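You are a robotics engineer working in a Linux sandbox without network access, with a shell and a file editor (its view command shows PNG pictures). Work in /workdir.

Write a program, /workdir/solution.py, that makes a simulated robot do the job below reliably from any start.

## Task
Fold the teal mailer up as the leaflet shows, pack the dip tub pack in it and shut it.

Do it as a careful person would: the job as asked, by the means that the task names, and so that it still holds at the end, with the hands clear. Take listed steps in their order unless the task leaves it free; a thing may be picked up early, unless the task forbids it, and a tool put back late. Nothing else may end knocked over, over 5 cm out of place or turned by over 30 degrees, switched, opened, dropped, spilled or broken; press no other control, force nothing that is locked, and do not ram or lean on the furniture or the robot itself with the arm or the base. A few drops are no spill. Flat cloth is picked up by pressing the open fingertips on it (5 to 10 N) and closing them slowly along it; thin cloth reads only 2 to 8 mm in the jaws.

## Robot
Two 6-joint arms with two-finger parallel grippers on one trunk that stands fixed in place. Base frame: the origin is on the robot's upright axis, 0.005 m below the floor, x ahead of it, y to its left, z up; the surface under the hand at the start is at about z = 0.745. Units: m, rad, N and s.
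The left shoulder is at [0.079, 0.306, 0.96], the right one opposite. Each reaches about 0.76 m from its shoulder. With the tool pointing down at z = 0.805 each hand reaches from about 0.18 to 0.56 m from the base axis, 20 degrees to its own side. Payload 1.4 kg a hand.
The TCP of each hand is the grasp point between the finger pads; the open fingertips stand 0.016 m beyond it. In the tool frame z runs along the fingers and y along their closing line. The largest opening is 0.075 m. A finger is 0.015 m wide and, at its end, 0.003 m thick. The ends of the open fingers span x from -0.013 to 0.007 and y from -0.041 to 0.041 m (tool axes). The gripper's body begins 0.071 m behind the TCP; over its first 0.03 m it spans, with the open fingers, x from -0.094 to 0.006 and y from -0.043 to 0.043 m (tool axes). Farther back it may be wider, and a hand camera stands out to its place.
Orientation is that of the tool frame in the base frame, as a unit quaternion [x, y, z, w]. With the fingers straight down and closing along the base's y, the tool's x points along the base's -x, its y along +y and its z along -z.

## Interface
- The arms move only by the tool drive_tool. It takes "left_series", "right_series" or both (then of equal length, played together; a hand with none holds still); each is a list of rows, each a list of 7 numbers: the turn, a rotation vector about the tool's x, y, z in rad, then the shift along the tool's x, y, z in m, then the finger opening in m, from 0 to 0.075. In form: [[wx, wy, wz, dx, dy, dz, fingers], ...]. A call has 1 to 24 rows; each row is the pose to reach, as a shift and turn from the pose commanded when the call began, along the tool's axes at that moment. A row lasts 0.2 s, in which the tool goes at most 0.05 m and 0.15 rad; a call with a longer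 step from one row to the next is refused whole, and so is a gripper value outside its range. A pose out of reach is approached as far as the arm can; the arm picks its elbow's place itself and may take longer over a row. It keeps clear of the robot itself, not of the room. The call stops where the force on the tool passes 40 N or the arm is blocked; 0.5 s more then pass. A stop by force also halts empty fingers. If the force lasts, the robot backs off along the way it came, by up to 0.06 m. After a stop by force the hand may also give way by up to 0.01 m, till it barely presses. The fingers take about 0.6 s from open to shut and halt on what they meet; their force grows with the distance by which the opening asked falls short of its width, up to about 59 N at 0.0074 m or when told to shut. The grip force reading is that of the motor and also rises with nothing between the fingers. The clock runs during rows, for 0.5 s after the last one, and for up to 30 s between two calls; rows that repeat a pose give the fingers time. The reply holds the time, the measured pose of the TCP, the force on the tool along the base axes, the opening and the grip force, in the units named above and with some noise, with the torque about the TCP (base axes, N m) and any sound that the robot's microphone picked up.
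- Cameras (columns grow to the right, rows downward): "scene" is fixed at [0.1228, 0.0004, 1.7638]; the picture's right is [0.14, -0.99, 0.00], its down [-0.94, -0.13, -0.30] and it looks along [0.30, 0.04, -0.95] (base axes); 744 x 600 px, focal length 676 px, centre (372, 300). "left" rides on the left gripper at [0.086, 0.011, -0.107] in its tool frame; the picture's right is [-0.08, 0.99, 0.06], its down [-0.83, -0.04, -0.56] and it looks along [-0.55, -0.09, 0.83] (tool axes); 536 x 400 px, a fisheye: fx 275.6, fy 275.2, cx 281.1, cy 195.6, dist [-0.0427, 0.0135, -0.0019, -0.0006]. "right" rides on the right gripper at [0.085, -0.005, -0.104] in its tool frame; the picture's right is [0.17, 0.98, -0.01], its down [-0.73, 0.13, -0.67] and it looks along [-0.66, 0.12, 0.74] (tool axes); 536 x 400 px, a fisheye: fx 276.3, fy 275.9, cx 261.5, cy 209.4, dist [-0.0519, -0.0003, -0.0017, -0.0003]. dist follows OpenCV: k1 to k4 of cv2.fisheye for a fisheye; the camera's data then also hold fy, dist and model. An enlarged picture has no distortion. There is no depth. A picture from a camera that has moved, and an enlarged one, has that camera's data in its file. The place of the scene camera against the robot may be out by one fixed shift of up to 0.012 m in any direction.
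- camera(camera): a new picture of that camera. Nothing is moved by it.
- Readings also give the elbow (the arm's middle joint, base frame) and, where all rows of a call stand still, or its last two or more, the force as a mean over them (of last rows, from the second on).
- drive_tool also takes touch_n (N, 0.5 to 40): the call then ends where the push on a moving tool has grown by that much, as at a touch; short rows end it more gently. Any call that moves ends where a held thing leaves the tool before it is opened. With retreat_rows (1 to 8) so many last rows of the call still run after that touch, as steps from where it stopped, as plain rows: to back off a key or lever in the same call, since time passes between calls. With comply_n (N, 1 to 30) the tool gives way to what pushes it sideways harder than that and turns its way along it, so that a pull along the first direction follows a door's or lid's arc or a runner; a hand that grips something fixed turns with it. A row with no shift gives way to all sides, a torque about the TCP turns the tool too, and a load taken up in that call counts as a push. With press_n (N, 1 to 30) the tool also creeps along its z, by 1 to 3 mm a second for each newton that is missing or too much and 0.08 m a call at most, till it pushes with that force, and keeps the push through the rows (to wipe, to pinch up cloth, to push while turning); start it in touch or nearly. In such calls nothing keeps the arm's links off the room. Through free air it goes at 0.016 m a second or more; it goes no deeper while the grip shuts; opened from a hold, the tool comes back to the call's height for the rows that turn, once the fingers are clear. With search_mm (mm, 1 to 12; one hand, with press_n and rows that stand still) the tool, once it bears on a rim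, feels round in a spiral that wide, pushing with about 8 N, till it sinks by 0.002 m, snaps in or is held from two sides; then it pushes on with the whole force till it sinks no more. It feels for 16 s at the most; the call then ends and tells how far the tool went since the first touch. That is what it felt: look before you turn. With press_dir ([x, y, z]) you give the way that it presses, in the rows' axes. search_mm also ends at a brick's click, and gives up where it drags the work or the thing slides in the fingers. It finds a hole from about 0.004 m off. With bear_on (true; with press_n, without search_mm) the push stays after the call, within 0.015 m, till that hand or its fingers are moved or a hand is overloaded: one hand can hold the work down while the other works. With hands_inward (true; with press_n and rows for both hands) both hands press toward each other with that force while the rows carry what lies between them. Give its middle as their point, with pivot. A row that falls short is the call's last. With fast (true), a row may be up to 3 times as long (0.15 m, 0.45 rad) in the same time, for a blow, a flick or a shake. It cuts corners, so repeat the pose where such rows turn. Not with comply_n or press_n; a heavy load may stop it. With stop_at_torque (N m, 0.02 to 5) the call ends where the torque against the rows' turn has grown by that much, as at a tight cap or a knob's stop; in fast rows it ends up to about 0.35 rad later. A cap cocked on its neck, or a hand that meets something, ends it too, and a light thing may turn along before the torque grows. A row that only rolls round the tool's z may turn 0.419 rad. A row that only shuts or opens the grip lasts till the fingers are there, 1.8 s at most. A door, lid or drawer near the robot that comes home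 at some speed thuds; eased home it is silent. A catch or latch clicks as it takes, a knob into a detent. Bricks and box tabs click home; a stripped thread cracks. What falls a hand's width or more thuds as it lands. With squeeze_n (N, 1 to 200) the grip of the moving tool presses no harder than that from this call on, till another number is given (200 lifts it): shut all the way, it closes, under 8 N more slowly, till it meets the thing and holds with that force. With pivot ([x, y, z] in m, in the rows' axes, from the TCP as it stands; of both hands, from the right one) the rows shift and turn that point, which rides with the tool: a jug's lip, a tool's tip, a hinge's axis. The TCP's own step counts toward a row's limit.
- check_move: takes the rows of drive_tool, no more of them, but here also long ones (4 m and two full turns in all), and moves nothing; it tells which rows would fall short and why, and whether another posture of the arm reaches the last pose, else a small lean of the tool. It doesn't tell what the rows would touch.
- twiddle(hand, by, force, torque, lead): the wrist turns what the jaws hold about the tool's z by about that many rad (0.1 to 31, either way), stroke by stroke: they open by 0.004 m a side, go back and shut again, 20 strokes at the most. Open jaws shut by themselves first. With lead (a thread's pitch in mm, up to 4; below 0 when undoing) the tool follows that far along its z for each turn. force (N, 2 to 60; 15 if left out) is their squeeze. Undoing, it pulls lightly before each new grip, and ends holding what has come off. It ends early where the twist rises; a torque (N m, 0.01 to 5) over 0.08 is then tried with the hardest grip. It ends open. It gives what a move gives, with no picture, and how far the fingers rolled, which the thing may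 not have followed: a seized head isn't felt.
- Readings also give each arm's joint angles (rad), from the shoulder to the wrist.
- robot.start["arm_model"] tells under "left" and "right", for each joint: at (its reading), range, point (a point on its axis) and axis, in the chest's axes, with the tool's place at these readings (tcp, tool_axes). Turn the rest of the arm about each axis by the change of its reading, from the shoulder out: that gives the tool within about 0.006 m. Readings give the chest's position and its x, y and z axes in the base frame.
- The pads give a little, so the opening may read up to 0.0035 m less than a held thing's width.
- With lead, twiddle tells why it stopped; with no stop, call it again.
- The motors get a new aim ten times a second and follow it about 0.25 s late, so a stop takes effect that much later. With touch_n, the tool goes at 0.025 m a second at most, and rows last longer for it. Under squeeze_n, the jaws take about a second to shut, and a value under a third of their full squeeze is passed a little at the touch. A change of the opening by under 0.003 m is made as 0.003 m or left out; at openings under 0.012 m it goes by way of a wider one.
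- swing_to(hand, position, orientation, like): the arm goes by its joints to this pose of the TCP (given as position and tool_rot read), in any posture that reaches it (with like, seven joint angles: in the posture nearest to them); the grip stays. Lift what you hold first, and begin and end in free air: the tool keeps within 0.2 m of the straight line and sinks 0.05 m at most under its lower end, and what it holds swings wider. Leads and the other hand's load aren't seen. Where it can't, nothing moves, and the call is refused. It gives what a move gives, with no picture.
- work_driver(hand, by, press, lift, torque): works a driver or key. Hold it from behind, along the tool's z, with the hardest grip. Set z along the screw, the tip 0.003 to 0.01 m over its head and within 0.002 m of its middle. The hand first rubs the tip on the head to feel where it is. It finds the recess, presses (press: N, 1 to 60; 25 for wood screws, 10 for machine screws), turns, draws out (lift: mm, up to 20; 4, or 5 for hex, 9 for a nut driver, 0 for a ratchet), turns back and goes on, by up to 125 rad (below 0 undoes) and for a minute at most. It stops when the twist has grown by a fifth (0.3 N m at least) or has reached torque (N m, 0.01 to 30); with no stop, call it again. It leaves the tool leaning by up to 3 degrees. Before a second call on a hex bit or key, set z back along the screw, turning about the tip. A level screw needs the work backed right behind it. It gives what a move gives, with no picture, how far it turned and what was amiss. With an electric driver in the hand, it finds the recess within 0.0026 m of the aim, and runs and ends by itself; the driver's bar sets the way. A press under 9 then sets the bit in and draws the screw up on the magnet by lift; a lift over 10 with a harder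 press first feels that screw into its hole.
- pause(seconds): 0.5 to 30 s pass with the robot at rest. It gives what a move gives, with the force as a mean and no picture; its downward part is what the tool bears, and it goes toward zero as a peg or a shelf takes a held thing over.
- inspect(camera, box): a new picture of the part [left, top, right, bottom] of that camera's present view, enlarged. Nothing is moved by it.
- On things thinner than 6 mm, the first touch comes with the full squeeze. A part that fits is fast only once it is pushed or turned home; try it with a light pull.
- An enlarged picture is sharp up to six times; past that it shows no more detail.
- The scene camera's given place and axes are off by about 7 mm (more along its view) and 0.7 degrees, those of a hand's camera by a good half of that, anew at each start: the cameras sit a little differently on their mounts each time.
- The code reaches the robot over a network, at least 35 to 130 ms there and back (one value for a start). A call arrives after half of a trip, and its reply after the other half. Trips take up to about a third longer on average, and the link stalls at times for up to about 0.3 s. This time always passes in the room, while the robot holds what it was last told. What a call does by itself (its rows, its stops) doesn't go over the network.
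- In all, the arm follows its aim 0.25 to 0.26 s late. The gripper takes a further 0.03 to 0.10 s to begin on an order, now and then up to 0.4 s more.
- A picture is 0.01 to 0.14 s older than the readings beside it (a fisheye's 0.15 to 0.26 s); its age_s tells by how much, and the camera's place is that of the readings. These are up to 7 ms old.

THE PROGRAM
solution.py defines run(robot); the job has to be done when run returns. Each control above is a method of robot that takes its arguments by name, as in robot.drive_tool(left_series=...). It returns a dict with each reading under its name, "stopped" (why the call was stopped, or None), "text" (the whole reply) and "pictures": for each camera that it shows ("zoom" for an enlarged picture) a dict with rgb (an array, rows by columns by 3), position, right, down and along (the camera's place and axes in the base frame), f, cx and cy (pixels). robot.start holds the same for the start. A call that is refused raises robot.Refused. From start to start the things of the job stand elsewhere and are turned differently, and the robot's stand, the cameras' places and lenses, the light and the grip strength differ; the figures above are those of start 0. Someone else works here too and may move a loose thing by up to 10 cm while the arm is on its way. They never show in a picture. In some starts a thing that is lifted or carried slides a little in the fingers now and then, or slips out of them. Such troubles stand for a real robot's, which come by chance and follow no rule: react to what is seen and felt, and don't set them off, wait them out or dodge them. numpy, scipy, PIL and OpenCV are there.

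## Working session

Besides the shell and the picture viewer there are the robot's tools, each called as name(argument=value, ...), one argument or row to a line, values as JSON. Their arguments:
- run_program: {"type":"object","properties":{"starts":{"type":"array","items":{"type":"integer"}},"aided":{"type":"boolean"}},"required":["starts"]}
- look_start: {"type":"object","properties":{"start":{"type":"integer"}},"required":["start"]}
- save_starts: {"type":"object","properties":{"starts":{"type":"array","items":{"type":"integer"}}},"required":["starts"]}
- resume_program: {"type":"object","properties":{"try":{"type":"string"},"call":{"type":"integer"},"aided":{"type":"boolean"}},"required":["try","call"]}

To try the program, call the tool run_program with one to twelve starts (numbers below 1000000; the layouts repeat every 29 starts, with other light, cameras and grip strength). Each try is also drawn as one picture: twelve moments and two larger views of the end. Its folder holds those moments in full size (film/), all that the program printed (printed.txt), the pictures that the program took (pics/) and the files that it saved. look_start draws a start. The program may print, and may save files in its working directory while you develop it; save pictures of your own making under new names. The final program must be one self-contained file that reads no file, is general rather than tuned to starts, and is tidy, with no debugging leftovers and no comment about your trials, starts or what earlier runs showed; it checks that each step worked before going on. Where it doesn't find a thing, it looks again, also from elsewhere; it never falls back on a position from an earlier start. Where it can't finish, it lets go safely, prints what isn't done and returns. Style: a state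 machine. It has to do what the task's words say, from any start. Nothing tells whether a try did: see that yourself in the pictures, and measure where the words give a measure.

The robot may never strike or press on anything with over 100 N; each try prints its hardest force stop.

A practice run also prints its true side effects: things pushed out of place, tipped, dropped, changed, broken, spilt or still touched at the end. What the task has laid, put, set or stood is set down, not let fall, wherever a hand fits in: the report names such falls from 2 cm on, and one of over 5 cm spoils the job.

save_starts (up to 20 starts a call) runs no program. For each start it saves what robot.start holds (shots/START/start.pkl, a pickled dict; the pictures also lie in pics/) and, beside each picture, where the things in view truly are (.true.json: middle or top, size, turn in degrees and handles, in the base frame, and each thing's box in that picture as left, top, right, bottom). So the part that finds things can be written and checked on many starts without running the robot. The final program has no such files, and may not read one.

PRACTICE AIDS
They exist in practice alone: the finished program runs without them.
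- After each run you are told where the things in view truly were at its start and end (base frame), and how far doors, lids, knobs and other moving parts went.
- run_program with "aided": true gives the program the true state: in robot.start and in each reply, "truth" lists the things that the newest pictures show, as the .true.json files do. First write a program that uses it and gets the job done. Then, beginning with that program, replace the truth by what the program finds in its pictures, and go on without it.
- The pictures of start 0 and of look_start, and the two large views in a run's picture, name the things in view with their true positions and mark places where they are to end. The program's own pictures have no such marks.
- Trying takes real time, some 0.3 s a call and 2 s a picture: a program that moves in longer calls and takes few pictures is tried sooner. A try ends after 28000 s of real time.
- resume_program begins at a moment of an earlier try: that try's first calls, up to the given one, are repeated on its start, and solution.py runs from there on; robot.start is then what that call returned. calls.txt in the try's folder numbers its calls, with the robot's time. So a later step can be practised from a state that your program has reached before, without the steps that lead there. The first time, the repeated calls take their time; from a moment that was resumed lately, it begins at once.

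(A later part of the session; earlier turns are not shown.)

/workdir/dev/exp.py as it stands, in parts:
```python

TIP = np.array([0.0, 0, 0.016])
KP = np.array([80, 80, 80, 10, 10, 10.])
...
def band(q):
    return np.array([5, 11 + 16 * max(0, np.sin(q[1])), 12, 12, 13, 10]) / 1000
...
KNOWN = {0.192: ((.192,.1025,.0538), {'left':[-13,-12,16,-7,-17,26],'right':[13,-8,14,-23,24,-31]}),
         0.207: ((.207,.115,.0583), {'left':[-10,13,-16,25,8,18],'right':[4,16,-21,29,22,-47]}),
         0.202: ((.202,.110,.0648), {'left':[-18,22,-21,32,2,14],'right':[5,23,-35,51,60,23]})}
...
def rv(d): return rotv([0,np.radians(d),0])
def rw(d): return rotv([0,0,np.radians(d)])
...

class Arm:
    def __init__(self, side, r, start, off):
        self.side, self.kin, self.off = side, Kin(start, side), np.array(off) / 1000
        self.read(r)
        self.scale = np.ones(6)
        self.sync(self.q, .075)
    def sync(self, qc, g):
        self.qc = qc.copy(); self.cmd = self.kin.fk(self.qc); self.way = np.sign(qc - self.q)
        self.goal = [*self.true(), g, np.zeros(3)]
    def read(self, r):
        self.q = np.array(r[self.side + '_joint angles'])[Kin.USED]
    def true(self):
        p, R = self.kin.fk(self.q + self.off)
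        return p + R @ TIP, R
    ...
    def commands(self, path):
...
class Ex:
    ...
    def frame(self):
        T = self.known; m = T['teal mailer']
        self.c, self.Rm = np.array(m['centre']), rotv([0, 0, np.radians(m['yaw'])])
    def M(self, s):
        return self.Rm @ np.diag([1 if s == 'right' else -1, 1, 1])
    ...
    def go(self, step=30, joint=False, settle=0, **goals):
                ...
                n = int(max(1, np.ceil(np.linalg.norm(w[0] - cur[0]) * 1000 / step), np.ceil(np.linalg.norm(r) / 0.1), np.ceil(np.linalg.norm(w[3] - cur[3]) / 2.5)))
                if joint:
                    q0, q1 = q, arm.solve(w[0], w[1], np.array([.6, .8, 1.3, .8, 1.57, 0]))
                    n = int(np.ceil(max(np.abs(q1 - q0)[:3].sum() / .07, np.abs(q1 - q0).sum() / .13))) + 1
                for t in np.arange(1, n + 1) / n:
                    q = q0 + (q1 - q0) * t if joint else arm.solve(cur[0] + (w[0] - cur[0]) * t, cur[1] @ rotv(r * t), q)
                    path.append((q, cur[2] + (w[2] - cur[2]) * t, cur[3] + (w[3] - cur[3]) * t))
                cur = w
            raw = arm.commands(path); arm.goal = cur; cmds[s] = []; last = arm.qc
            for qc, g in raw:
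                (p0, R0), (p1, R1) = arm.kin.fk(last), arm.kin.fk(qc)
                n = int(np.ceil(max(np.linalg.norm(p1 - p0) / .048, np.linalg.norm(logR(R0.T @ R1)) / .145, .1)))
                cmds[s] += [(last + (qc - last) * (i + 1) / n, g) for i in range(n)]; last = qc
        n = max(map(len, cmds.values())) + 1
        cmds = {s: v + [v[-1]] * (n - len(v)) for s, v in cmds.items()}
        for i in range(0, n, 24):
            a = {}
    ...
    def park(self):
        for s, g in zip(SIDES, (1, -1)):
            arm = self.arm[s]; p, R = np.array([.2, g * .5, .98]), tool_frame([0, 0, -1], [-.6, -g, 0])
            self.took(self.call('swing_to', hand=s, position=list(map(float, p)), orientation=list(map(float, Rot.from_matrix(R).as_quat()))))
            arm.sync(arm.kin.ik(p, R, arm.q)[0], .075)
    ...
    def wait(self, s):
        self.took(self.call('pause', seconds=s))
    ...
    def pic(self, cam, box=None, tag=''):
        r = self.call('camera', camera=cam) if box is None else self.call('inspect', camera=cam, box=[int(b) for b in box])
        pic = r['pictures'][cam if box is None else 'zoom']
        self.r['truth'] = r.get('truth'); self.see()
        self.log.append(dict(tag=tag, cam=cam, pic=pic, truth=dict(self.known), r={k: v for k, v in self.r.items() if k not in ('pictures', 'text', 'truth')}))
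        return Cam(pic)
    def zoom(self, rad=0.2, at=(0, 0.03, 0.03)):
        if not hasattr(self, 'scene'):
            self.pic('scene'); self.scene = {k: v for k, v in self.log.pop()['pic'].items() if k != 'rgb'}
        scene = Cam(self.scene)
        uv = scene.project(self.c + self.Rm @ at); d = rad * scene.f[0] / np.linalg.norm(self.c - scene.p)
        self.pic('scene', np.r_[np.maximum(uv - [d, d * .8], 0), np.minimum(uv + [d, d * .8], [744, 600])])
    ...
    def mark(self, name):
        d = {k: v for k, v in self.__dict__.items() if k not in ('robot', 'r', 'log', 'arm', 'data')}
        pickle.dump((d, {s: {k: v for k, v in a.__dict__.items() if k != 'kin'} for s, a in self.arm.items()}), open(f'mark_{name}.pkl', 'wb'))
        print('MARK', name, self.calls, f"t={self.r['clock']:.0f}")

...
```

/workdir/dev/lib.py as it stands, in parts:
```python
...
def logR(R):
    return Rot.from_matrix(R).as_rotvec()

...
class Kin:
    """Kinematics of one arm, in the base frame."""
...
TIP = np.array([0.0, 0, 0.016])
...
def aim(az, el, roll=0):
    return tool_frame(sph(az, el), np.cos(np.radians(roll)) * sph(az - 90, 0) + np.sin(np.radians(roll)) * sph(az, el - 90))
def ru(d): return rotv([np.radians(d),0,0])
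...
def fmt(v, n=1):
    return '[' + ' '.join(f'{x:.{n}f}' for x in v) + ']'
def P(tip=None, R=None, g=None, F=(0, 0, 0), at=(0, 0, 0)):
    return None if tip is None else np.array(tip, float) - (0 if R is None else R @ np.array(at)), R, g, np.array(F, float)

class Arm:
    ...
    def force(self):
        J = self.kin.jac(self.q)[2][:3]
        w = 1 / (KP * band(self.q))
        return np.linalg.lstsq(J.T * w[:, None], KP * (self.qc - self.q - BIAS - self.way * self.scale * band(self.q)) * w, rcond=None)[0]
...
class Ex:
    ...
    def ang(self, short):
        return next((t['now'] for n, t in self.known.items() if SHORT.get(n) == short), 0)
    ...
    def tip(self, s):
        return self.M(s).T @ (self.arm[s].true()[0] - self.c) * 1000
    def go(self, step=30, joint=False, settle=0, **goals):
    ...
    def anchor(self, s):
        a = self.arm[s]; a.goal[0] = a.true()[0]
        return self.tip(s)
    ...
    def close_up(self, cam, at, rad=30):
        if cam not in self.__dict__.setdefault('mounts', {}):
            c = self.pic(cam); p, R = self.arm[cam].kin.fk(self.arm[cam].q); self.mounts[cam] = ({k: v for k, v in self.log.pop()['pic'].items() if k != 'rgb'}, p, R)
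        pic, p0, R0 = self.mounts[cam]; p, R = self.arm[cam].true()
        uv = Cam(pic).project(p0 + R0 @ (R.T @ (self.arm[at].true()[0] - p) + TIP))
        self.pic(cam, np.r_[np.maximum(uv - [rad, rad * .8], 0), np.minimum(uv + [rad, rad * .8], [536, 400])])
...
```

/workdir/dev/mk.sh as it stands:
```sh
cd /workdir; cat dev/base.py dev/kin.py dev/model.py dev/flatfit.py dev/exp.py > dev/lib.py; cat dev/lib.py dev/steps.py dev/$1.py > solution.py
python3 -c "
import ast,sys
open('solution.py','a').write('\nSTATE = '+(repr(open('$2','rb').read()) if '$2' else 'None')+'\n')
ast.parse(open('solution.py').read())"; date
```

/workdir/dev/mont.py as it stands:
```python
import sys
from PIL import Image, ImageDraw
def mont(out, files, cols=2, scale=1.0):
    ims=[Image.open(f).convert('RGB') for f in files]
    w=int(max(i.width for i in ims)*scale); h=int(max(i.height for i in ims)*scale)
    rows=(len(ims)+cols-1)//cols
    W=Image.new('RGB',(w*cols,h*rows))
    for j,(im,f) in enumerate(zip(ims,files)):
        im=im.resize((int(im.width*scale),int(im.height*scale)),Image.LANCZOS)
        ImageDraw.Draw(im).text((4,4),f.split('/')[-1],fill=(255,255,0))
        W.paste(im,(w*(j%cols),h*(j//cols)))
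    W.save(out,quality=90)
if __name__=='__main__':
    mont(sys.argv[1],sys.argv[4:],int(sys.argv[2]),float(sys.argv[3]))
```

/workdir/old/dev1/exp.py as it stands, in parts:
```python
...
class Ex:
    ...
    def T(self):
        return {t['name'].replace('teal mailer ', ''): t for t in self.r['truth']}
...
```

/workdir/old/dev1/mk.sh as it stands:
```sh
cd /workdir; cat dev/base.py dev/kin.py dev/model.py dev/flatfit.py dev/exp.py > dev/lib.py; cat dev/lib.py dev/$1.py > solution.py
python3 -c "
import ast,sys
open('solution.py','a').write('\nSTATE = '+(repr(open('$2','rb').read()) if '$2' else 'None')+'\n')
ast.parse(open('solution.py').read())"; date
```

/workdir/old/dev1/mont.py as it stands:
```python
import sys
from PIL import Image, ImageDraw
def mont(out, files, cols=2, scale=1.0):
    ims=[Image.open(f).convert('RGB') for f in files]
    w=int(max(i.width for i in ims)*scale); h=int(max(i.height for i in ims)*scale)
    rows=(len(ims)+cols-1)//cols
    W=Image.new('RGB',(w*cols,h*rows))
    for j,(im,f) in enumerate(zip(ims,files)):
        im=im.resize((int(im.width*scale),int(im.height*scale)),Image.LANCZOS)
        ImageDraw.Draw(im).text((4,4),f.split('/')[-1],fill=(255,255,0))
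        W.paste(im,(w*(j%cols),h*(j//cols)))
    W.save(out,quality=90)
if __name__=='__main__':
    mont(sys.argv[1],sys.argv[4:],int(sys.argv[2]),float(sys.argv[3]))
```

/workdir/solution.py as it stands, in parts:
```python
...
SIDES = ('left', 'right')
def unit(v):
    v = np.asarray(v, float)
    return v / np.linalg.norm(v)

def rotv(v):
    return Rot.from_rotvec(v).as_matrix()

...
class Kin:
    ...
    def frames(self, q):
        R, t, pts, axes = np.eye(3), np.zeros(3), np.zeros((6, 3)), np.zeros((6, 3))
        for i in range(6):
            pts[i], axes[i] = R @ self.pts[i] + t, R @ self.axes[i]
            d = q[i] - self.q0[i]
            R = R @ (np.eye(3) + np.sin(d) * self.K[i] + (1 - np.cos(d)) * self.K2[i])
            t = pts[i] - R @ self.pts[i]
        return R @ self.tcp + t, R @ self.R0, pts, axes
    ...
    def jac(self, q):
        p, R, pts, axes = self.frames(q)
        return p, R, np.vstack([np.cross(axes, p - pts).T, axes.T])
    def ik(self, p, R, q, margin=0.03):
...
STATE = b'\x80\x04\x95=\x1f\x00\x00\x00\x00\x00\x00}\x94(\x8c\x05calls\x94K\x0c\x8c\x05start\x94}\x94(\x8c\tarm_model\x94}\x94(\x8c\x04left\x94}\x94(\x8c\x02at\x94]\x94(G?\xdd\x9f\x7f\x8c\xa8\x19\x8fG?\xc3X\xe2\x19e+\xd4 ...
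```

```bash
cd /workdir && ls runs/030_start1/pics && python3 dev/mont.py view/a.jpg 3 0.6 runs/030_start1/pics/*zoom*.png
```

```text
026_right.json
026_right.png
027_zoom.json
027_zoom.png
030_zoom.json
030_zoom.png
040_zoom.json
040_zoom.png
041_scene.json
041_scene.png
042_zoom.json
042_zoom.png
051_zoom.json
051_zoom.png
```

View /workdir/view/a.jpg

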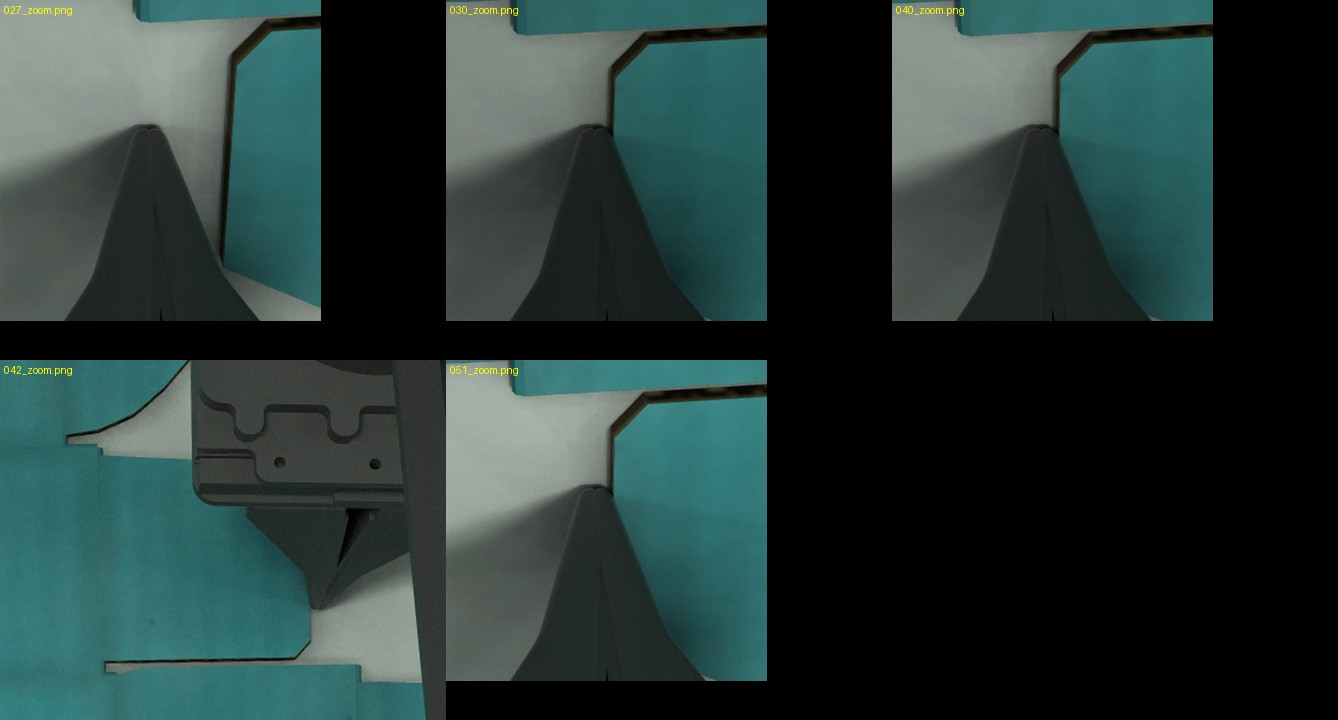

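```bash
cd /workdir && cat > dev/e11.py <<'E'
def main(b, a, w, H):
    ear=w-4.5; e=a-3; v=w+22
    def st(t): print(t,fmt(b.tip('right')),fmt(b.Rm.T@b.arm['right'].force()),b.ang('Rbe'))
    b.go(step=3,right=[P([e+ear+4,v,-2],F=[0,0,-1]),P([e+ear-2,v,-2],F=[-2,0,-1])])
    f=3
    b.anchor('right'); b.go(right=P(F=[-f,0,-.5])); st(f)
    p0=b.anchor('right')
    def A(t):
        k=np.radians(t); return P(p0+[ear*(np.cos(k)-1),0,ear*np.sin(k)],aim(0,85-.5*t),F=[-f*np.cos(k)-.5*np.sin(k),0,-f*np.sin(k)+.5*np.cos(k)])
    for t in (2,4,6,9,12,15,18,22,26,30,35,40,45,50,60,70):
        b.go(step=1,right=A(t)); st(t)
        if t in (6,12,18,26,35,45): b.close_up('right','right',22)
        if t>8 and b.ang('Rbe')<t/3: break
E
sh dev/mk.sh e11 runs/030_start1/mark_hold.pkl
```

```text
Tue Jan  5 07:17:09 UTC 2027
```

resume_program(
  try="030_start1",
  call=18,
  aided=true,
)

```text
start 1: the program ran to its end; ended at 37 s after 22 calls; force stops 0; side effects: tub mailer back is still touched; picture: runs/031_start1/film.png
truly, at the start (base frame, m): teal mailer middle [0.304, 0.076, 0.737], turned -93.0 degrees; dip tub pack middle [0.604, -0.197, 0.756], turned 151.0 degrees; teal mailer inside top [0.308, 0.076, 0.738], turned -93.0 degrees; teal mailer left outer wall middle [0.311, 0.199, 0.737], turned to -0.0 degrees (shut 90.0, open 0.0); teal mailer left front ear middle [0.234, 0.195, 0.737], turned to -0.0 degrees (shut 90.0, open 0.0); teal mailer left wall top middle [0.313, 0.229, 0.737], turned to 0.0 degrees (shut 90.0, open 0.0); teal mailer left back ear middle [0.387, 0.187, 0.737], turned to 0.0 degrees (shut 90.0, open 0.0); teal mailer left inner wall middle [0.314, 0.259, 0.737], turned to 0.0 degrees (shut 90.0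, open 0.0); teal mailer front wall middle [0.227, 0.08, 0.737], turned to -0.0 degrees (shut 90.0, open 0.0); teal mailer back wall middle [0.382, 0.072, 0.737], turned to -0.0 degrees (shut 90.0, open 0.0); teal mailer left lid wing middle [0.465, 0.171, 0.737], turned to 0.0 degrees (shut 90.0, open 0.0); teal mailer lid middle [0.459, 0.068, 0.737], turned to -0.0 degrees (shut 90.0, open 0.0); teal mailer right outer wall middle [0.298, -0.047, 0.737], turned to -0.0 degrees (shut 90.0, open 0.0); teal mailer right front ear middle [0.221, -0.035, 0.737], turned to -0.0 degrees (shut 90.0, open 0.0); teal mailer right back ear middle [0.375, -0.043, 0.737], turned to 0.0 degrees (shut 90.0, open 0.0); teal mailer right wall top middle [0.296, -0.077, 0.737], turned to 0.0 degrees (shut 90.0, open 0.0)
truly, at the end (base frame, m): teal mailer middle [0.344, 0.008, 0.737], turned -90.0 degrees; dip tub pack middle [0.604, -0.197, 0.756], turned 151.0 degrees; teal mailer inside top [0.348, 0.008, 0.739], turned -90.0 degrees; teal mailer right back ear middle [0.421, -0.107, 0.737], turned to 0.0 degrees (shut 90.0, open 0.0); teal mailer back wall middle [0.422, 0.008, 0.737], turned to -0.0 degrees (shut 90.0, open 0.0); teal mailer left back ear middle [0.421, 0.123, 0.737], turned to 0.0 degrees (shut 90.0, open 0.0); teal mailer right outer wall middle [0.344, -0.115, 0.737], turned to 0.1 degrees (shut 90.0, open 0.0); teal mailer right wall top middle [0.344, -0.145, 0.737], turned to -0.0 degrees (shut 90.0, open 0.0); teal mailer right lid wing middle [0.499, -0.096, 0.737], turned to 0.0 degrees (shut 90.0, open 0.0); teal mailer right inner wall middle [0.344, -0.175, 0.737], turned to -0.0 degrees (shut 90.0, open 0.0); teal mailer lid middle [0.499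, 0.008, 0.737], turned to 0.0 degrees (shut 90.0, open 0.0); teal mailer left outer wall middle [0.344, 0.132, 0.737], turned to 0.1 degrees (shut 90.0, open 0.0); teal mailer left lid wing middle [0.499, 0.112, 0.737], turned to 0.0 degrees (shut 90.0, open 0.0); teal mailer left wall top middle [0.344, 0.162, 0.737], turned to -0.0 degrees (shut 90.0, open 0.0); teal mailer left inner wall middle [0.344, 0.192, 0.737], turned to -0.0 degrees (shut 90.0, open 0.0); teal mailer front wall middle [0.266, 0.009, 0.737], turned to 0.1 degrees (shut 90.0, open 0.0)
truly, parts that move: teal mailer left outer wall turns from 90 (shut) to 0 (open) degrees: -0 at the start, -0 to 0.1 on the way, 0.1 at the end; teal mailer left front ear turns from 90 (shut) to 0 (open) degrees: -0 at the start, -0 to -0 on the way, 0 at the end; teal mailer left wall top turns from 90 (shut) to 0 (open) degrees: 0 at the start, 0 to 0 on the way, -0 at the end; teal mailer left back ear turns from 90 (shut) to 0 (open) degrees: 0 at the start, 0 to 0 on the way, 0 at the end; teal mailer left inner wall turns from 90 (shut) to 0 (open) degrees: 0 at the start, 0 to 0 on the way, -0 at the end; teal mailer front wall turns from 90 (shut) to 0 (open) degrees: -0 at the start, -0 to 0.1 on the way, 0.1 at the end; teal mailer back wall turns from 90 (shut) to 0 (open) degrees: -0 at the start, -0 to -0 on the way, -0 at the end; teal mailer left lid wing turns from 90 (shut) to 0 (open) degrees: 0 at the start, 0 to 0 on the way, 0 at the end
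3 [139.0 72.8 -1.6] [-3.0 0.1 0.4] 0.0
2 [138.6 73.0 -0.7] [-2.8 0.0 1.8] 0.3
4 [138.1 73.0 1.4] [-2.7 0.2 1.6] 3.0
6 [138.3 73.2 2.1] [-2.9 0.2 1.1] 3.7
9 [137.9 73.0 3.9] [-2.9 0.2 0.6] 6.0
12 [138.0 73.2 5.7] [-2.9 0.2 1.2] 7.9
15 [137.9 73.1 7.4] [-2.9 0.2 1.5] 10.8
18 [126.3 76.0 14.2] [-1.3 -0.3 -1.7] 0.0
```

```bash
cd /workdir && python3 dev/mont.py view/a.jpg 3 0.45 runs/031_start1/pics/*zoom*.png
```

```text
(no output)
```

```bash
cd /workdir && cat > dev/e11.py <<'E'
def main(b, a, w, H):
    ear=w-4.5; e=a-3; v=w+22
    def st(t): print(t,fmt(b.tip('right')),fmt(b.Rm.T@b.arm['right'].force()),b.ang('Rbe'))
    el=76
    b.go(step=3,right=[P([e+ear+4,v,4],aim(0,el)),P([e+ear+1,v,-2],F=[0,0,-1]),P([e+ear-3,v,-2],F=[-2,0,-1])])
    f=4
    b.anchor('right'); b.go(right=P(F=[-f,0,-.5])); st(f)
    p0=b.anchor('right'); b.close_up('right','right',22)
    def A(t):
        k=np.radians(t); return P(p0+[ear*(np.cos(k)-1),0,ear*np.sin(k)],aim(0,max(35,el-t)),F=[-f*np.cos(k)-.5*np.sin(k),0,-f*np.sin(k)+.5*np.cos(k)])
    for t in (3,6,9,12,15,18,22,26,30,35,40,45,50,60,70):
        b.go(step=1,right=A(t)); st(t)
        if t in (12,18,26,35,45): b.close_up('right','right',22)
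        if t>8 and b.ang('Rbe')<t/3: break
E
sh dev/mk.sh e11 runs/030_start1/mark_hold.pkl
```

```text
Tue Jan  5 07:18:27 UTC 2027
```

resume_program(
  try="030_start1",
  call=18,
  aided=true,
)

```text
start 1: the program ran to its end; ended at 35 s after 17 calls; force stops 0; side effects: tub mailer back is still touched; picture: runs/032_start1/film.png
truly, at the start (base frame, m): teal mailer middle [0.304, 0.076, 0.737], turned -93.0 degrees; dip tub pack middle [0.604, -0.197, 0.756], turned 151.0 degrees; teal mailer inside top [0.308, 0.076, 0.738], turned -93.0 degrees; teal mailer left outer wall middle [0.311, 0.199, 0.737], turned to -0.0 degrees (shut 90.0, open 0.0); teal mailer left front ear middle [0.234, 0.195, 0.737], turned to -0.0 degrees (shut 90.0, open 0.0); teal mailer left wall top middle [0.313, 0.229, 0.737], turned to 0.0 degrees (shut 90.0, open 0.0); teal mailer left back ear middle [0.387, 0.187, 0.737], turned to 0.0 degrees (shut 90.0, open 0.0); teal mailer left inner wall middle [0.314, 0.259, 0.737], turned to 0.0 degrees (shut 90.0, open 0.0); teal mailer front wall middle [0.227, 0.08, 0.737], turned to -0.0 degrees (shut 90.0, open 0.0); teal mailer back wall middle [0.382, 0.072, 0.737], turned to -0.0 degrees (shut 90.0, open 0.0); teal mailer left lid wing middle [0.465, 0.171, 0.737], turned to 0.0 degrees (shut 90.0, open 0.0); teal mailer lid middle [0.459, 0.068, 0.737], turned to -0.0 degrees (shut 90.0, open 0.0); teal mailer right outer wall middle [0.298, -0.047, 0.737], turned to -0.0 degrees (shut 90.0, open 0.0); teal mailer right front ear middle [0.221, -0.035, 0.737], turned to -0.0 degrees (shut 90.0, open 0.0); teal mailer right back ear middle [0.375, -0.043, 0.737], turned to 0.0 degrees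 (shut 90.0, open 0.0); teal mailer right wall top middle [0.296, -0.077, 0.737], turned to 0.0 degrees (shut 90.0, open 0.0)
truly, at the end (base frame, m): teal mailer middle [0.344, 0.009, 0.737], turned -90.0 degrees; dip tub pack middle [0.604, -0.197, 0.756], turned 151.0 degrees; teal mailer inside top [0.348, 0.009, 0.739], turned -90.0 degrees; teal mailer right back ear middle [0.421, -0.107, 0.737], turned to 0.1 degrees (shut 90.0, open 0.0); teal mailer back wall middle [0.422, 0.008, 0.737], turned to -0.0 degrees (shut 90.0, open 0.0); teal mailer left back ear middle [0.421, 0.123, 0.737], turned to 0.0 degrees (shut 90.0, open 0.0); teal mailer right outer wall middle [0.344, -0.115, 0.737], turned to 0.1 degrees (shut 90.0, open 0.0); teal mailer right wall top middle [0.344, -0.145, 0.737], turned to -0.0 degrees (shut 90.0, open 0.0); teal mailer right inner wall middle [0.344, -0.175, 0.737], turned to -0.0 degrees (shut 90.0, open 0.0); teal mailer right lid wing middle [0.499, -0.096, 0.737], turned to 0.0 degrees (shut 90.0, open 0.0); teal mailer lid middle [0.499, 0.008, 0.737], turned to 0.0 degrees (shut 90.0, open 0.0); teal mailer left outer wall middle [0.344, 0.132, 0.737], turned to 0.1 degrees (shut 90.0, open 0.0); teal mailer left lid wing middle [0.499, 0.112, 0.737], turned to 0.0 degrees (shut 90.0, open 0.0); teal mailer left wall top middle [0.344, 0.162, 0.737], turned to -0.0 degrees (shut 90.0, open 0.0); teal mailer left inner wall middle [0.344, 0.192, 0.737], turned to -0.0 degrees (shut 90.0, open 0.0); teal mailer right front ear middle [0.267, -0.106, 0.737], turned to 0.0 degrees (shut 90.0, open 0.0)
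truly, parts that move: teal mailer left outer wall turns from 90 (shut) to 0 (open) degrees: -0 at the start, -0 to 0.1 on the way, 0.1 at the end; teal mailer left front ear turns from 90 (shut) to 0 (open) degrees: -0 at the start, -0 to -0 on the way, -0 at the end; teal mailer left wall top turns from 90 (shut) to 0 (open) degrees: 0 at the start, 0 to 0 on the way, -0 at the end; teal mailer left back ear turns from 90 (shut) to 0 (open) degrees: 0 at the start, 0 to 0 on the way, 0 at the end; teal mailer left inner wall turns from 90 (shut) to 0 (open) degrees: 0 at the start, 0 to 0 on the way, -0 at the end; teal mailer front wall turns from 90 (shut) to 0 (open) degrees: -0 at the start, -0 to 0.1 on the way, 0.1 at the end; teal mailer back wall turns from 90 (shut) to 0 (open) degrees: -0 at the start, -0 to -0 on the way, -0 at the end; teal mailer left lid wing turns from 90 (shut) to 0 (open) degrees: 0 at the start, 0 to 0 on the way, 0 at the end
4 [137.7 71.9 -2.2] [-3.9 -0.0 -0.7] 0.0
3 [137.9 72.3 0.1] [-3.8 0.1 1.5] 1.0
6 [138.0 72.7 0.7] [-3.6 -0.1 1.8] 2.4
9 [137.9 73.1 3.5] [-3.9 -0.1 1.0] 5.3
12 [137.9 72.6 4.8] [-3.4 0.1 2.3] 7.1
15 [124.9 71.7 13.6] [-1.3 -0.1 -0.7] 0.1
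```

```bash
cd /workdir && python3 dev/mont.py view/a.jpg 4 0.5 runs/031_start1/pics/*zoom*.png runs/032_start1/pics/*zoom*.png
```

```text
(no output)
```

View /workdir/view/a.jpg

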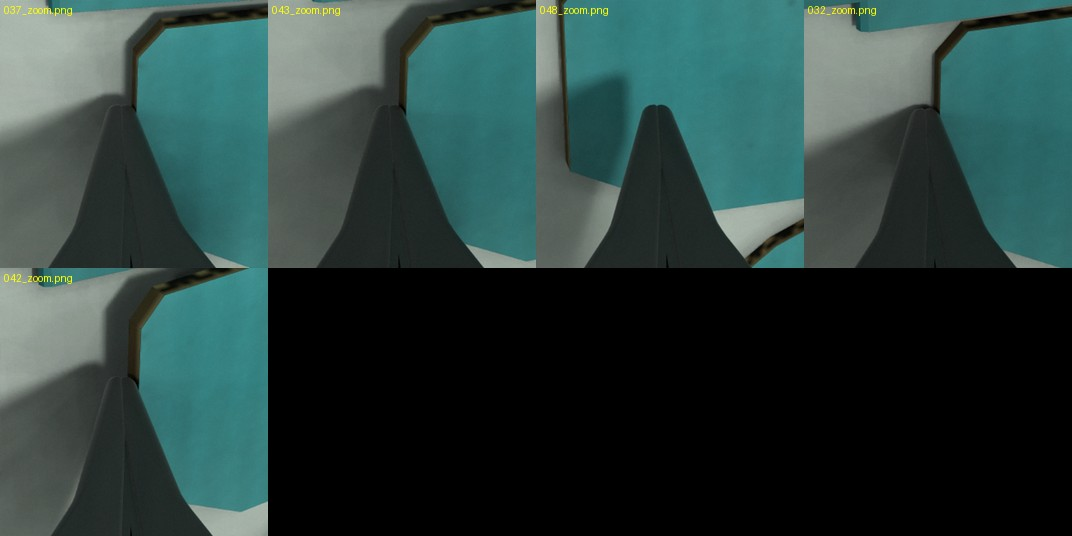

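```bash
cd /workdir
python3 - <<'E'
s=open('dev/exp.py').read()
s=s.replace("class Arm:","""HULL = np.array([[-.094,.045,-.044],[-.094,-.045,-.044],[.105,.018,-.1],[.105,-.018,-.1],[.105,0,-.135],[-.094,.045,-.1],[-.094,-.045,-.1],[.006,.045,-.071],[.006,-.045,-.071],[.006,.045,-.1],[.006,-.045,-.1]])
def clearance(kin, q, table):
    p, R, pts, _ = kin.frames(q)
    X = np.vstack([p + HULL @ R.T, pts[3:], p + R @ [-.044, 0, -.17]]); r = np.r_[np.zeros(len(HULL)), .035, .035, .035, .035]
    shelf = np.hypot(np.maximum(X[:, 0] - .145, 0), np.maximum(np.abs(X[:, 2] - .895) - .025, 0)) - r
    return (X[:, 2] - r - table).min(), shelf.min(), np.minimum(q - kin.lo, kin.hi - q).min()

class Arm:""")
s=s.replace("            raw = arm.commands(path)","""            c = np.array([clearance(arm.kin, x[0] + arm.off, self.c[2] - .0015) for x in path]).min(0)
            if c[0] < .012 or c[1] < .03 or c[2] < .1:
                import inspect; print(f'  WARN {s} table {c[0]*1000:.0f} shelf {c[1]*1000:.0f} joint {c[2]:.2f}', fmt(path[-1][0]), inspect.stack()[1].code_context[0].strip()[:70] if MOCK else '')
            raw = arm.commands(path)""")
s=s.replace("TIP = np.array","MOCK = False\nTIP = np.array",1)
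open('dev/exp.py','w').write(s)
E
cat > dev/dry.py <<'E'
"""python3 dev/dry.py start [x0 y0 yaw]: kinematic dry run of solution.py"""
import sys,json,glob,pickle,os,numpy as np
sys.path.insert(0,'/workdir'); import solution as S
S.MOCK=True
n=int(sys.argv[1]); start=pickle.load(open(f'/workdir/shots/{n}/start.pkl','rb'))
start['truth']=json.load(open(glob.glob(f'/workdir/shots/{n}/pics/*scene*.true.json')[0]))['things'] if not S.STATE else None
if len(sys.argv)>2:
    m=start['truth'][0]; m['centre'][:2]=map(float,sys.argv[2:4]); m['yaw']=float(sys.argv[4])
class Fake: pass
robot=Fake(); robot.start=start
def call(self,name,**kw):
    r=dict(start,text='',stopped=None,truth=None); r={k:v for k,v in r.items() if k not in('arm_model',)}
    if name=='swing_to':
        a=self.arm[kw['hand']]; a.qc=a.kin.ik(np.array(kw['position']),S.Rot.from_quat(kw['orientation']).as_matrix(),np.array([0,.3,1.6,1,1.57,0]))[0]; a.way=a.way*0
    for s,a in self.arm.items():
        q=a.qc-S.BIAS-a.way*S.band(a.qc)-a.kin.jac(a.qc)[2][:3].T@a.goal[3]/S.KP
        r[s+'_joint angles']=np.insert(q,2,0)
    return r
S.Ex.call=call
for f in ('pic','zoom','close_up','mark','st'): setattr(S.Ex,f,lambda *a,**k:None)
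b=S.Ex(robot,S.STATE)
import traceback
try: S.main(b,b.dims[0]*500,b.dims[1]*500,b.dims[2]*1000); print('dry ok')
except RuntimeError as e: print(e,[f.line[:100] for f in traceback.extract_tb(e.__traceback__) if f.name not in ('go','solve')][-1])
E
cat > dev/steps.py <<'E'

def drag(b, x, y=0.0, yaw=-90, v=25):
    for it in range(2):
        b.frame()
        if np.hypot(*(b.c[:2]-[x,y]))<.012 and abs(b.known['teal mailer']['yaw']-yaw)<4: break
        R = aim(15,62,-50); u=60
        b.go(joint=True, **{s:P([u,v,90],R,0) for s in SIDES})
        b.go(**{s:[P([u,v,8]),P([u,v,3],F=[0,0,-1]),P(F=[0,0,-4])] for s in SIDES})
        c0,R0=b.c,b.Rm
        b.c=np.array([x,y,b.c[2]]); b.Rm=rw(yaw); d=unit(b.c-c0)
        b.go(step=8,**{s:P([u,v,3],R,F=[0,0,-4]+2*b.M(s).T@d) for s in SIDES})
        b.go(**{s:[P(),P([u,v,90])] for s in SIDES})
    b.frame()

def hold(b, s, u, v, R, f=10):
    b.go(**{s:[P([u,v,70],R,0),P([u,v,10])]})
    b.go(step=3,**{s:P([u,v,2],F=[0,0,-1])}); b.anchor(s); b.go(**{s:P(F=[0,0,-f])})

def unhold(b, s, to):
    p=b.anchor(s); b.go(**{s:[P(),P(p+[5,0,30])]+to})

def lift_strip(b, s, a, w, H, h=26):
    end=a+2*H+5.4
    go=lambda ws,**k: b.go(**k,**{s:ws})
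    go([P([end+15,0,50],aim(0,86),0),P([end+6,0,5])])
    go([P([end+5,0,-2.5],F=[0,0,-1]),P([end-3,0,-2.5],F=[-1.5,0,-1])],step=3)
    b.anchor(s); go(P(F=[-3,0,-.5])); p=b.anchor(s); b.st('push',s[0])
    A=lambda z,f: P(p+[-z*z/150,0,z],F=[-f,0,0])
    go([A(z,3) for z in np.linspace(0,h,6)[1:]],step=3); b.wait(4); b.st('up',s[0])
    go([A(z,2.5) for z in np.linspace(h,5,5)[1:]]+[A(5,0),P(p+[10,0,5])],step=3); b.st('rel',s[0],'Ri Rt Ro')
    return p

def pinch_strip(b, s, a, w, H, p, sig=35, lam=10):
    go=lambda ws,**k: b.go(**k,**{s:ws})
    g=16; R=lambda t: rv(-t)@aim(lam,0); low=lambda t: np.array([0,g/2*np.sign(-R(t)[2,1]),0])
    r0=p[0]-2-a
    go([P(p+[8,0,25],R(30),g,at=low(30)),P(p+[5,0,6],R(30),at=low(30))])
    go([P(p+[4,0,1],R(30),at=low(30),F=[0,0,-1]),P(p+[-14,0,1],R(30),at=low(30),F=[-1.5,0,-1])],step=3); b.st('scoop',s[0],'Ri Rt Ro'); b.pic(s)
    def A(t,r,f=0): return P([a,0,0]+rv(-t)@[r,0,-2],R(max(t,30)),at=low(30),F=rv(-t)@[-f,0,.5])
    go([A(t,r0-12) for t in (8,16,24,sig)],step=5); b.st('arc',s[0])
    go(A(sig,r0-74,1),step=5); b.st('in',s[0]); b.pic(s)
    tip=[a,0,0]+rv(-sig)@[r0-74,0,0]
    go([P(tip,g=0)]*4); b.st('pinch',s[0]); print(b.r[s+'_grip_width'])
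    return tip,R(sig)

def rock(b, s, tip, R, pivot, axis, beta, f):
    pivot=np.array(pivot,float)
    def A(t):
        Q=rotv(np.radians(t)*np.array(axis)); return P(pivot+Q@(tip-pivot),Q@R,F=[0,0,-f*min(1,t/10)])
    b.go(step=10,**{s:[A(t) for t in np.linspace(0,beta,8)[1:]]}); b.wait(4); b.st('rock',s[0]); b.zoom(.3)
    b.go(step=10,**{s:[A(t) for t in np.linspace(beta,0,8)[1:]]}); b.st('back',s[0])
E
cat > dev/e11.py <<'E'
def main(b, a, w, H):
    if not STATE: b.park(); b.go(joint=True, **{s:P([60,10,90],aim(15,62,-50),0) for s in SIDES})
    b.go(right=P([200,0,70],aim(0,86),0))
    hold(b,'left',0,0,aim(20,55,-60))
    p=lift_strip(b,'right',a,w,H); b.mark('lift')
    tip,R=pinch_strip(b,'right',a,w,H,p)
    unhold(b,'left',[P([250,0,150])]); b.mark('pinch')
    rock(b,'right',tip,R,[0,w,0],[-1,0,0],45,1)
    rock(b,'right',tip,R,[0,-w,0],[1,0,0],45,3); b.mark('rocked')
E
sh dev/mk.sh e11; python3 dev/dry.py 11 .30 0 -90;  python3 dev/dry.py 24 .45 0 -90; sh dev/mk.sh e11 runs/028_start1/mark_drag.pkl; python3 dev/dry.py 1
```

```text
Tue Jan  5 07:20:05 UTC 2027
  WARN right table 11 shelf 35 joint 0.50 [-0.4 0.8 2.3 0.3 0.5 -0.4] go=lambda ws,**k: b.go(**k,**{s:ws})
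  WARN right table 6 shelf 69 joint 0.49 [-0.3 0.8 2.4 0.2 0.5 -0.3] go=lambda ws,**k: b.go(**k,**{s:ws})
  WARN right table 10 shelf 25 joint 0.48 [-0.2 0.4 2.5 0.2 0.5 -0.1] go=lambda ws,**k: b.go(**k,**{s:ws})
  WARN right table 45 shelf 25 joint 0.50 [0.0 0.5 2.6 -0.3 0.6 0.2] go=lambda ws,**k: b.go(**k,**{s:ws})
0.0751
  WARN right table 9 shelf 38 joint 0.56 [-0.0 0.9 1.8 0.9 0.6 0.2] b.go(step=10,**{s:[A(t) for t in np.linspace(0,beta,8)[1:]]}); b.wait(
  WARN right table 12 shelf 38 joint 0.51 [-0.0 0.5 2.6 -0.3 0.6 0.2] b.go(step=10,**{s:[A(t) for t in np.linspace(beta,0,8)[1:]]}); b.st('b
unreachable right [ 0.2713 -0.1466  0.7898] [ 0.0009  0.6676  3.0243 -1.4934  0.6328  0.2438] b.go(step=10,**{s:[A(t) for t in np.linspace(0,beta,8)[1:]]}); b.wait(4); b.st('rock',s[0]); b.zoom(
  WARN right table 11 shelf 178 joint 0.48 [-0.2 1.0 1.7 0.5 0.5 -0.1] go=lambda ws,**k: b.go(**k,**{s:ws})
  WARN right table 6 shelf 184 joint 0.48 [-0.2 1.0 1.7 0.4 0.5 0.0] go=lambda ws,**k: b.go(**k,**{s:ws})
  WARN right table 10 shelf 175 joint 0.48 [-0.1 0.7 1.8 0.4 0.6 0.1] go=lambda ws,**k: b.go(**k,**{s:ws})
0.075
unreachable right [ 0.481  -0.1386  0.7956] [0.0165 1.4889 0.505  1.5059 0.6256 0.2682] b.go(step=10,**{s:[A(t) for t in np.linspace(0,beta,8)[1:]]}); b.wait(4); b.st('rock',s[0]); b.zoom(
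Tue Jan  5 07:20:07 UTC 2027
  WARN right table 11 shelf 76 joint 0.48 [-0.2 0.8 2.2 0.2 0.5 -0.1] go=lambda ws,**k: b.go(**k,**{s:ws})
  WARN right table 6 shelf 91 joint 0.48 [-0.2 0.8 2.2 0.0 0.5 0.1] go=lambda ws,**k: b.go(**k,**{s:ws})
  WARN right table 10 shelf 69 joint 0.48 [-0.1 0.5 2.3 0.1 0.6 0.2] go=lambda ws,**k: b.go(**k,**{s:ws})
0.075
  WARN right table -2 shelf 80 joint 0.56 [0.1 1.0 1.5 1.0 0.6 0.4] b.go(step=10,**{s:[A(t) for t in np.linspace(0,beta,8)[1:]]}); b.wait(
  WARN right table 0 shelf 79 joint 0.57 [0.1 0.7 2.4 -0.3 0.6 0.4] b.go(step=10,**{s:[A(t) for t in np.linspace(beta,0,8)[1:]]}); b.st('b
unreachable right [ 0.3207 -0.1158  0.7842] [ 0.1503  0.7266  2.8741 -1.5059  0.7601  0.3658] b.go(step=10,**{s:[A(t) for t in np.linspace(0,beta,8)[1:]]}); b.wait(4); b.st('rock',s[0]); b.zoom(
```

```bash
cd /workdir && cat > dev/reach.py <<'E'
import sys; sys.path.insert(0,'/workdir/dev')
from lib import *
K=Kin(pickle.load(open('/workdir/shots/0/start.pkl','rb')),'right')
def ok(x0,y0,yaw,tip,R,q=None,why=False):
    Rm=rw(yaw); p=np.array([x0,y0,.74])+Rm@np.array(tip)/1000; R=Rm@R
    q,e=K.ik(p-R@TIP,R,np.array([.4,.8,1.7,.4,1.2,0]) if q is None else q)
    c=clearance(K,q,.7385)
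    bad='r' if e>.001 else 't' if c[0]<.012 else 's' if c[1]<.03 else 'j' if c[2]<.1 else ''
    return bad,q
def run_len(x0,y0,yaw,poses):
    q=None
    for i,(tip,R) in enumerate(poses):
        bad,q=ok(x0,y0,yaw,tip,R,q)
        if bad: return i,bad
    return i+1,''
E
cat > dev/t5.py <<'E'
from reach import *
a,w,H=98,55,58
for y0,yaw in ((0,-90),(.12,-90),(.2,-90),(.1,-115),(0,-125)):
  for sig,lam,vg in ((40,0,0),(55,0,0),(55,15,10),(75,10,10)):
    out=''
    for x0 in (.30,.37,.44):
        tip=np.array([a,vg,0])+rv(-sig)@[45,0,0]; R=rv(-sig)@aim(lam,0)
        for pv,ax in (([0,w,0],-1),([0,-w,0],1)):
            n,bad=run_len(x0,y0,yaw,[(pv+ru(ax*t)@(tip-pv),ru(ax*t)@R) for t in range(0,91,5)])
            out+=f'{5*n-5:3d}{bad:1s} '
        out+='| '
    print(y0,yaw,sig,lam,vg,'\t',out)
E
python3 dev/t5.py
```

```text
0 -90 40 0 0 	  25t  10s |  25t  50t |  25r  50t | 
0 -90 55 0 0 	  40j   5s |  30j  45j |  20r  60t | 
0 -90 55 15 10 	  -5s  -5s |  45r  35s |  35r  45j | 
0 -90 75 10 10 	  40j   0s |  30j  45s |  20r  50s | 
0.12 -90 40 0 0 	  25t  10s |  25t  50t |  25t  50t | 
0.12 -90 55 0 0 	  45r   5s |  35r  50s |  20r  60t | 
0.12 -90 55 15 10 	  -5s  -5s |  45r  35s |  30r  50t | 
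0.12 -90 75 10 10 	  40r   0s |  25r  45s |  15r  55s | 
0.2 -90 40 0 0 	  25t  10s |  25t  50t |  25r  50t | 
0.2 -90 55 0 0 	  45r   5s |  30r  50s |  15r  60t | 
0.2 -90 55 15 10 	  -5s  -5s |  40r  40s |  25r  50t | 
0.2 -90 75 10 10 	  30r   0s |  15j  45s |   5r  55s | 
0.1 -115 40 0 0 	  -5s  -5s |  -5s  -5s |  25t  40s | 
0.1 -115 55 0 0 	  -5s  -5s |  45t   0s |  45t  50s | 
0.1 -115 55 15 10 	  -5s  -5s |  -5s  -5s |  60t  35s | 
0.1 -115 75 10 10 	  -5s  -5s |  55r  10s |  40r  50s | 
0 -125 40 0 0 	  -5r  -5r |  -5s  -5s |  25t  25s | 
0 -125 55 0 0 	  -5s  -5s |  -5s  -5s |  45t  45s | 
0 -125 55 15 10 	  -5s  -5s |  -5s  -5s |  60t  30s | 
0 -125 75 10 10 	  -5s  -5s |  65r   5s |  50j  45s | 
```

```bash
cd /workdir && cat > dev/e12.py <<'E'
def main(b, a, w, H):
    import re
    b.park(); b.c=np.array([.4,0,.74]); b.Rm=rw(-90)
    b.go(joint=True,right=P([150,0,130],aim(40,60,-50),0))
    arm=b.arm['right']; k=arm.kin; rng=np.random.default_rng(0); p0,R0=arm.cmd
    while len(b.log)<260:
        az,el,roll=rng.uniform(-20,130),rng.uniform(15,90),rng.uniform(-200,30)
        R=b.Rm@aim(az,el,roll); tip=np.array([.44,rng.uniform(-.3,.15),rng.uniform(.73,.92)])
        qs=[]; q=arm.qc
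        for i in range(60):
            q,e=k.ik(tip-[.005*i,0,0]-R@TIP,R,q)
            if e>.001: break
            qs.append(q)
        c=[clearance(k,q,0)[1] for q in qs]
        qs=[q for q,x in zip(qs,c) if x<.06][:20]
        if len(qs)<5 or c[0]<.05: continue
        path=[arm.qc+(qs[0]-arm.qc)*t for t in (.25,.5,.75)]+qs
        rows=[[*map(float, logR(R0.T @ R)), *map(float, R0.T @ (p - p0)), 0.] for p,R in map(k.fk,path)]
        b.log.append((path,b.call('check_move',right_series=rows)['text']))
    print(b.log[0][1]); print(b.log[1][1])
E
sh dev/mk.sh e12
```

```text
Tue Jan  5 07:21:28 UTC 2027
```

run_program(
  starts=[1],
  aided=true,
)

```text
start 1: the program ran to its end; ended at 33 s after 266 calls; force stops 0; side effects: none; picture: runs/033_start1/film.png
truly, at the start (base frame, m): teal mailer middle [0.304, 0.076, 0.737], turned -93.0 degrees; dip tub pack middle [0.604, -0.197, 0.756], turned 151.0 degrees; teal mailer inside top [0.308, 0.076, 0.738], turned -93.0 degrees; teal mailer left outer wall middle [0.311, 0.199, 0.737], turned to -0.0 degrees (shut 90.0, open 0.0); teal mailer left front ear middle [0.234, 0.195, 0.737], turned to -0.0 degrees (shut 90.0, open 0.0); teal mailer left wall top middle [0.313, 0.229, 0.737], turned to 0.0 degrees (shut 90.0, open 0.0); teal mailer left back ear middle [0.387, 0.187, 0.737], turned to 0.0 degrees (shut 90.0, open 0.0); teal mailer left inner wall middle [0.314, 0.259, 0.737], turned to 0.0 degrees (shut 90.0, open 0.0); teal mailer front wall middle [0.227, 0.08, 0.737], turned to -0.0 degrees (shut 90.0, open 0.0); teal mailer back wall middle [0.382, 0.072, 0.737], turned to -0.0 degrees (shut 90.0, open 0.0); teal mailer left lid wing middle [0.465, 0.171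, 0.737], turned to 0.0 degrees (shut 90.0, open 0.0); teal mailer lid middle [0.459, 0.068, 0.737], turned to -0.0 degrees (shut 90.0, open 0.0); teal mailer right outer wall middle [0.298, -0.047, 0.737], turned to -0.0 degrees (shut 90.0, open 0.0); teal mailer right front ear middle [0.221, -0.035, 0.737], turned to -0.0 degrees (shut 90.0, open 0.0); teal mailer right back ear middle [0.375, -0.043, 0.737], turned to 0.0 degrees (shut 90.0, open 0.0); teal mailer right wall top middle [0.296, -0.077, 0.737], turned to 0.0 degrees (shut 90.0, open 0.0)
truly, at the end (base frame, m): teal mailer middle [0.304, 0.076, 0.737], turned -93.0 degrees; dip tub pack middle [0.604, -0.197, 0.756], turned 151.0 degrees; teal mailer inside top [0.308, 0.076, 0.738], turned -93.0 degrees; teal mailer right inner wall middle [0.294, -0.107, 0.737], turned to 0.0 degrees (shut 90.0, open 0.0); teal mailer right back ear middle [0.375, -0.043, 0.737], turned to 0.0 degrees (shut 90.0, open 0.0); teal mailer right wall top middle [0.296, -0.077, 0.737], turned to 0.0 degrees (shut 90.0, open 0.0); teal mailer right lid wing middle [0.453, -0.036, 0.737], turned to 0.0 degrees (shut 90.0, open 0.0); teal mailer right outer wall middle [0.298, -0.047, 0.737], turned to -0.0 degrees (shut 90.0, open 0.0); teal mailer right front ear middle [0.221, -0.035, 0.737], turned to -0.0 degrees (shut 90.0, open 0.0); teal mailer back wall middle [0.382, 0.072, 0.737], turned to -0.0 degrees (shut 90.0, open 0.0); teal mailer lid middle [0.459, 0.068, 0.737], turned to -0.0 degrees (shut 90.0, open 0.0); teal mailer tuck flap middle [0.531, 0.064, 0.737], turned to -0.0 degrees (shut 90.0, open 0.0); teal mailer front wall middle [0.227, 0.08, 0.737], turned to -0.0 degrees (shut 90.0, open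 0.0); teal mailer left inner wall middle [0.314, 0.259, 0.737], turned to 0.0 degrees (shut 90.0, open 0.0); teal mailer left lid wing middle [0.465, 0.171, 0.737], turned to 0.0 degrees (shut 90.0, open 0.0); teal mailer left back ear middle [0.387, 0.187, 0.737], turned to 0.0 degrees (shut 90.0, open 0.0)
truly, parts that move: teal mailer left outer wall turns from 90 (shut) to 0 (open) degrees: -0 at the start, -0 to -0 on the way, -0 at the end; teal mailer left front ear turns from 90 (shut) to 0 (open) degrees: -0 at the start, -0 to -0 on the way, -0 at the end; teal mailer left wall top turns from 90 (shut) to 0 (open) degrees: 0 at the start, 0 to 0 on the way, 0 at the end; teal mailer left back ear turns from 90 (shut) to 0 (open) degrees: 0 at the start, 0 to 0 on the way, 0 at the end; teal mailer left inner wall turns from 90 (shut) to 0 (open) degrees: 0 at the start, 0 to 0 on the way, 0 at the end; teal mailer front wall turns from 90 (shut) to 0 (open) degrees: -0 at the start, -0 to -0 on the way, -0 at the end; teal mailer back wall turns from 90 (shut) to 0 (open) degrees: -0 at the start, -0 to -0 on the way, -0 at the end; teal mailer left lid wing turns from 90 (shut) to 0 (open) degrees: 0 at the start, 0 to 0 on the way, 0 at the end
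right hand would fall short: row 21, 22, 23 (row 21: the arm would meet the robot's body; short by 0.006 m and 0.0 rad; no clear posture reaches the last pose from here)
right hand would fall short: row 15, 16, 17, 18, 19, 20, 21, 22, 23 (row 15: the arm would meet the robot's body; short by 0.005 m and 0.0 rad; no clear posture reaches the last pose from here)
```

```bash
cd /workdir && cat > dev/t6.py <<'E'
from reach import *
import re,collections
log=pickle.load(open('runs/033_start1/log.pkl','rb'))[0]
why=collections.Counter(); free=[];hit=[]
for path,t in log:
    m=re.search(r'\(row (\d+): ([^;]*);',t)
    why[m and (m[2], int(m[1])>4)]+=1
    if not m: free+=path[3:]; continue
    i=int(m[1])-1; free+=path[3:i]
    if i>3 and 'body' in m[2]: hit.append(path[i])
print(why)
def pts(q):
    p,R,P_,_=K.frames(q)
    return np.array([p+R@[.085,-.005,-.104],p+R@[-.044,0,-.085],P_[5],P_[4],P_[3]])
F=np.array([pts(q) for q in free]);Hh=np.array([pts(q) for q in hit])
im=np.full((520,1500,3),255,np.uint8)
who=np.hypot(np.maximum(Hh[...,0]-.14,0),Hh[...,2]-.89)-[.02,.06,.04,.04,.04]; who=who.argmin(1)
for j,n in enumerate(['cam','body','j6','j5','j4']):
    px=lambda X:(int(j*300+(X[0]-.08)*1500),int((1.06-X[2])*1500))
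    for x in (.1,.15,.2,.25): cv2.line(im,px([x,0,1.06]),px([x,0,.7]),(220,220,220)); cv2.putText(im,str(x),px([x,0,.72]),0,.4,0)
    for z in (.75,.8,.85,.9,.95,1): cv2.line(im,px([.08,0,z]),px([.28,0,z]),(220,220,220)); cv2.putText(im,str(z),px([.08,0,z]),0,.4,0)
    for X in F[:,j]:
        if .08<X[0]<.28: cv2.circle(im,px(X),1,(0,160,0),-1)
    for X in Hh[who==j,j]: cv2.circle(im,px(X),3,(0,0,255) if abs(X[1])>.1 else (255,0,0),-1)
    cv2.putText(im,n,(j*300+50,20),0,.6,0)
cv2.imwrite('view/a.jpg',im)
E
python3 dev/t6.py
```

```text
Counter({None: 151, ("the arm would meet the robot's body", True): 107, ("the arm would meet the robot's body", False): 2})
```

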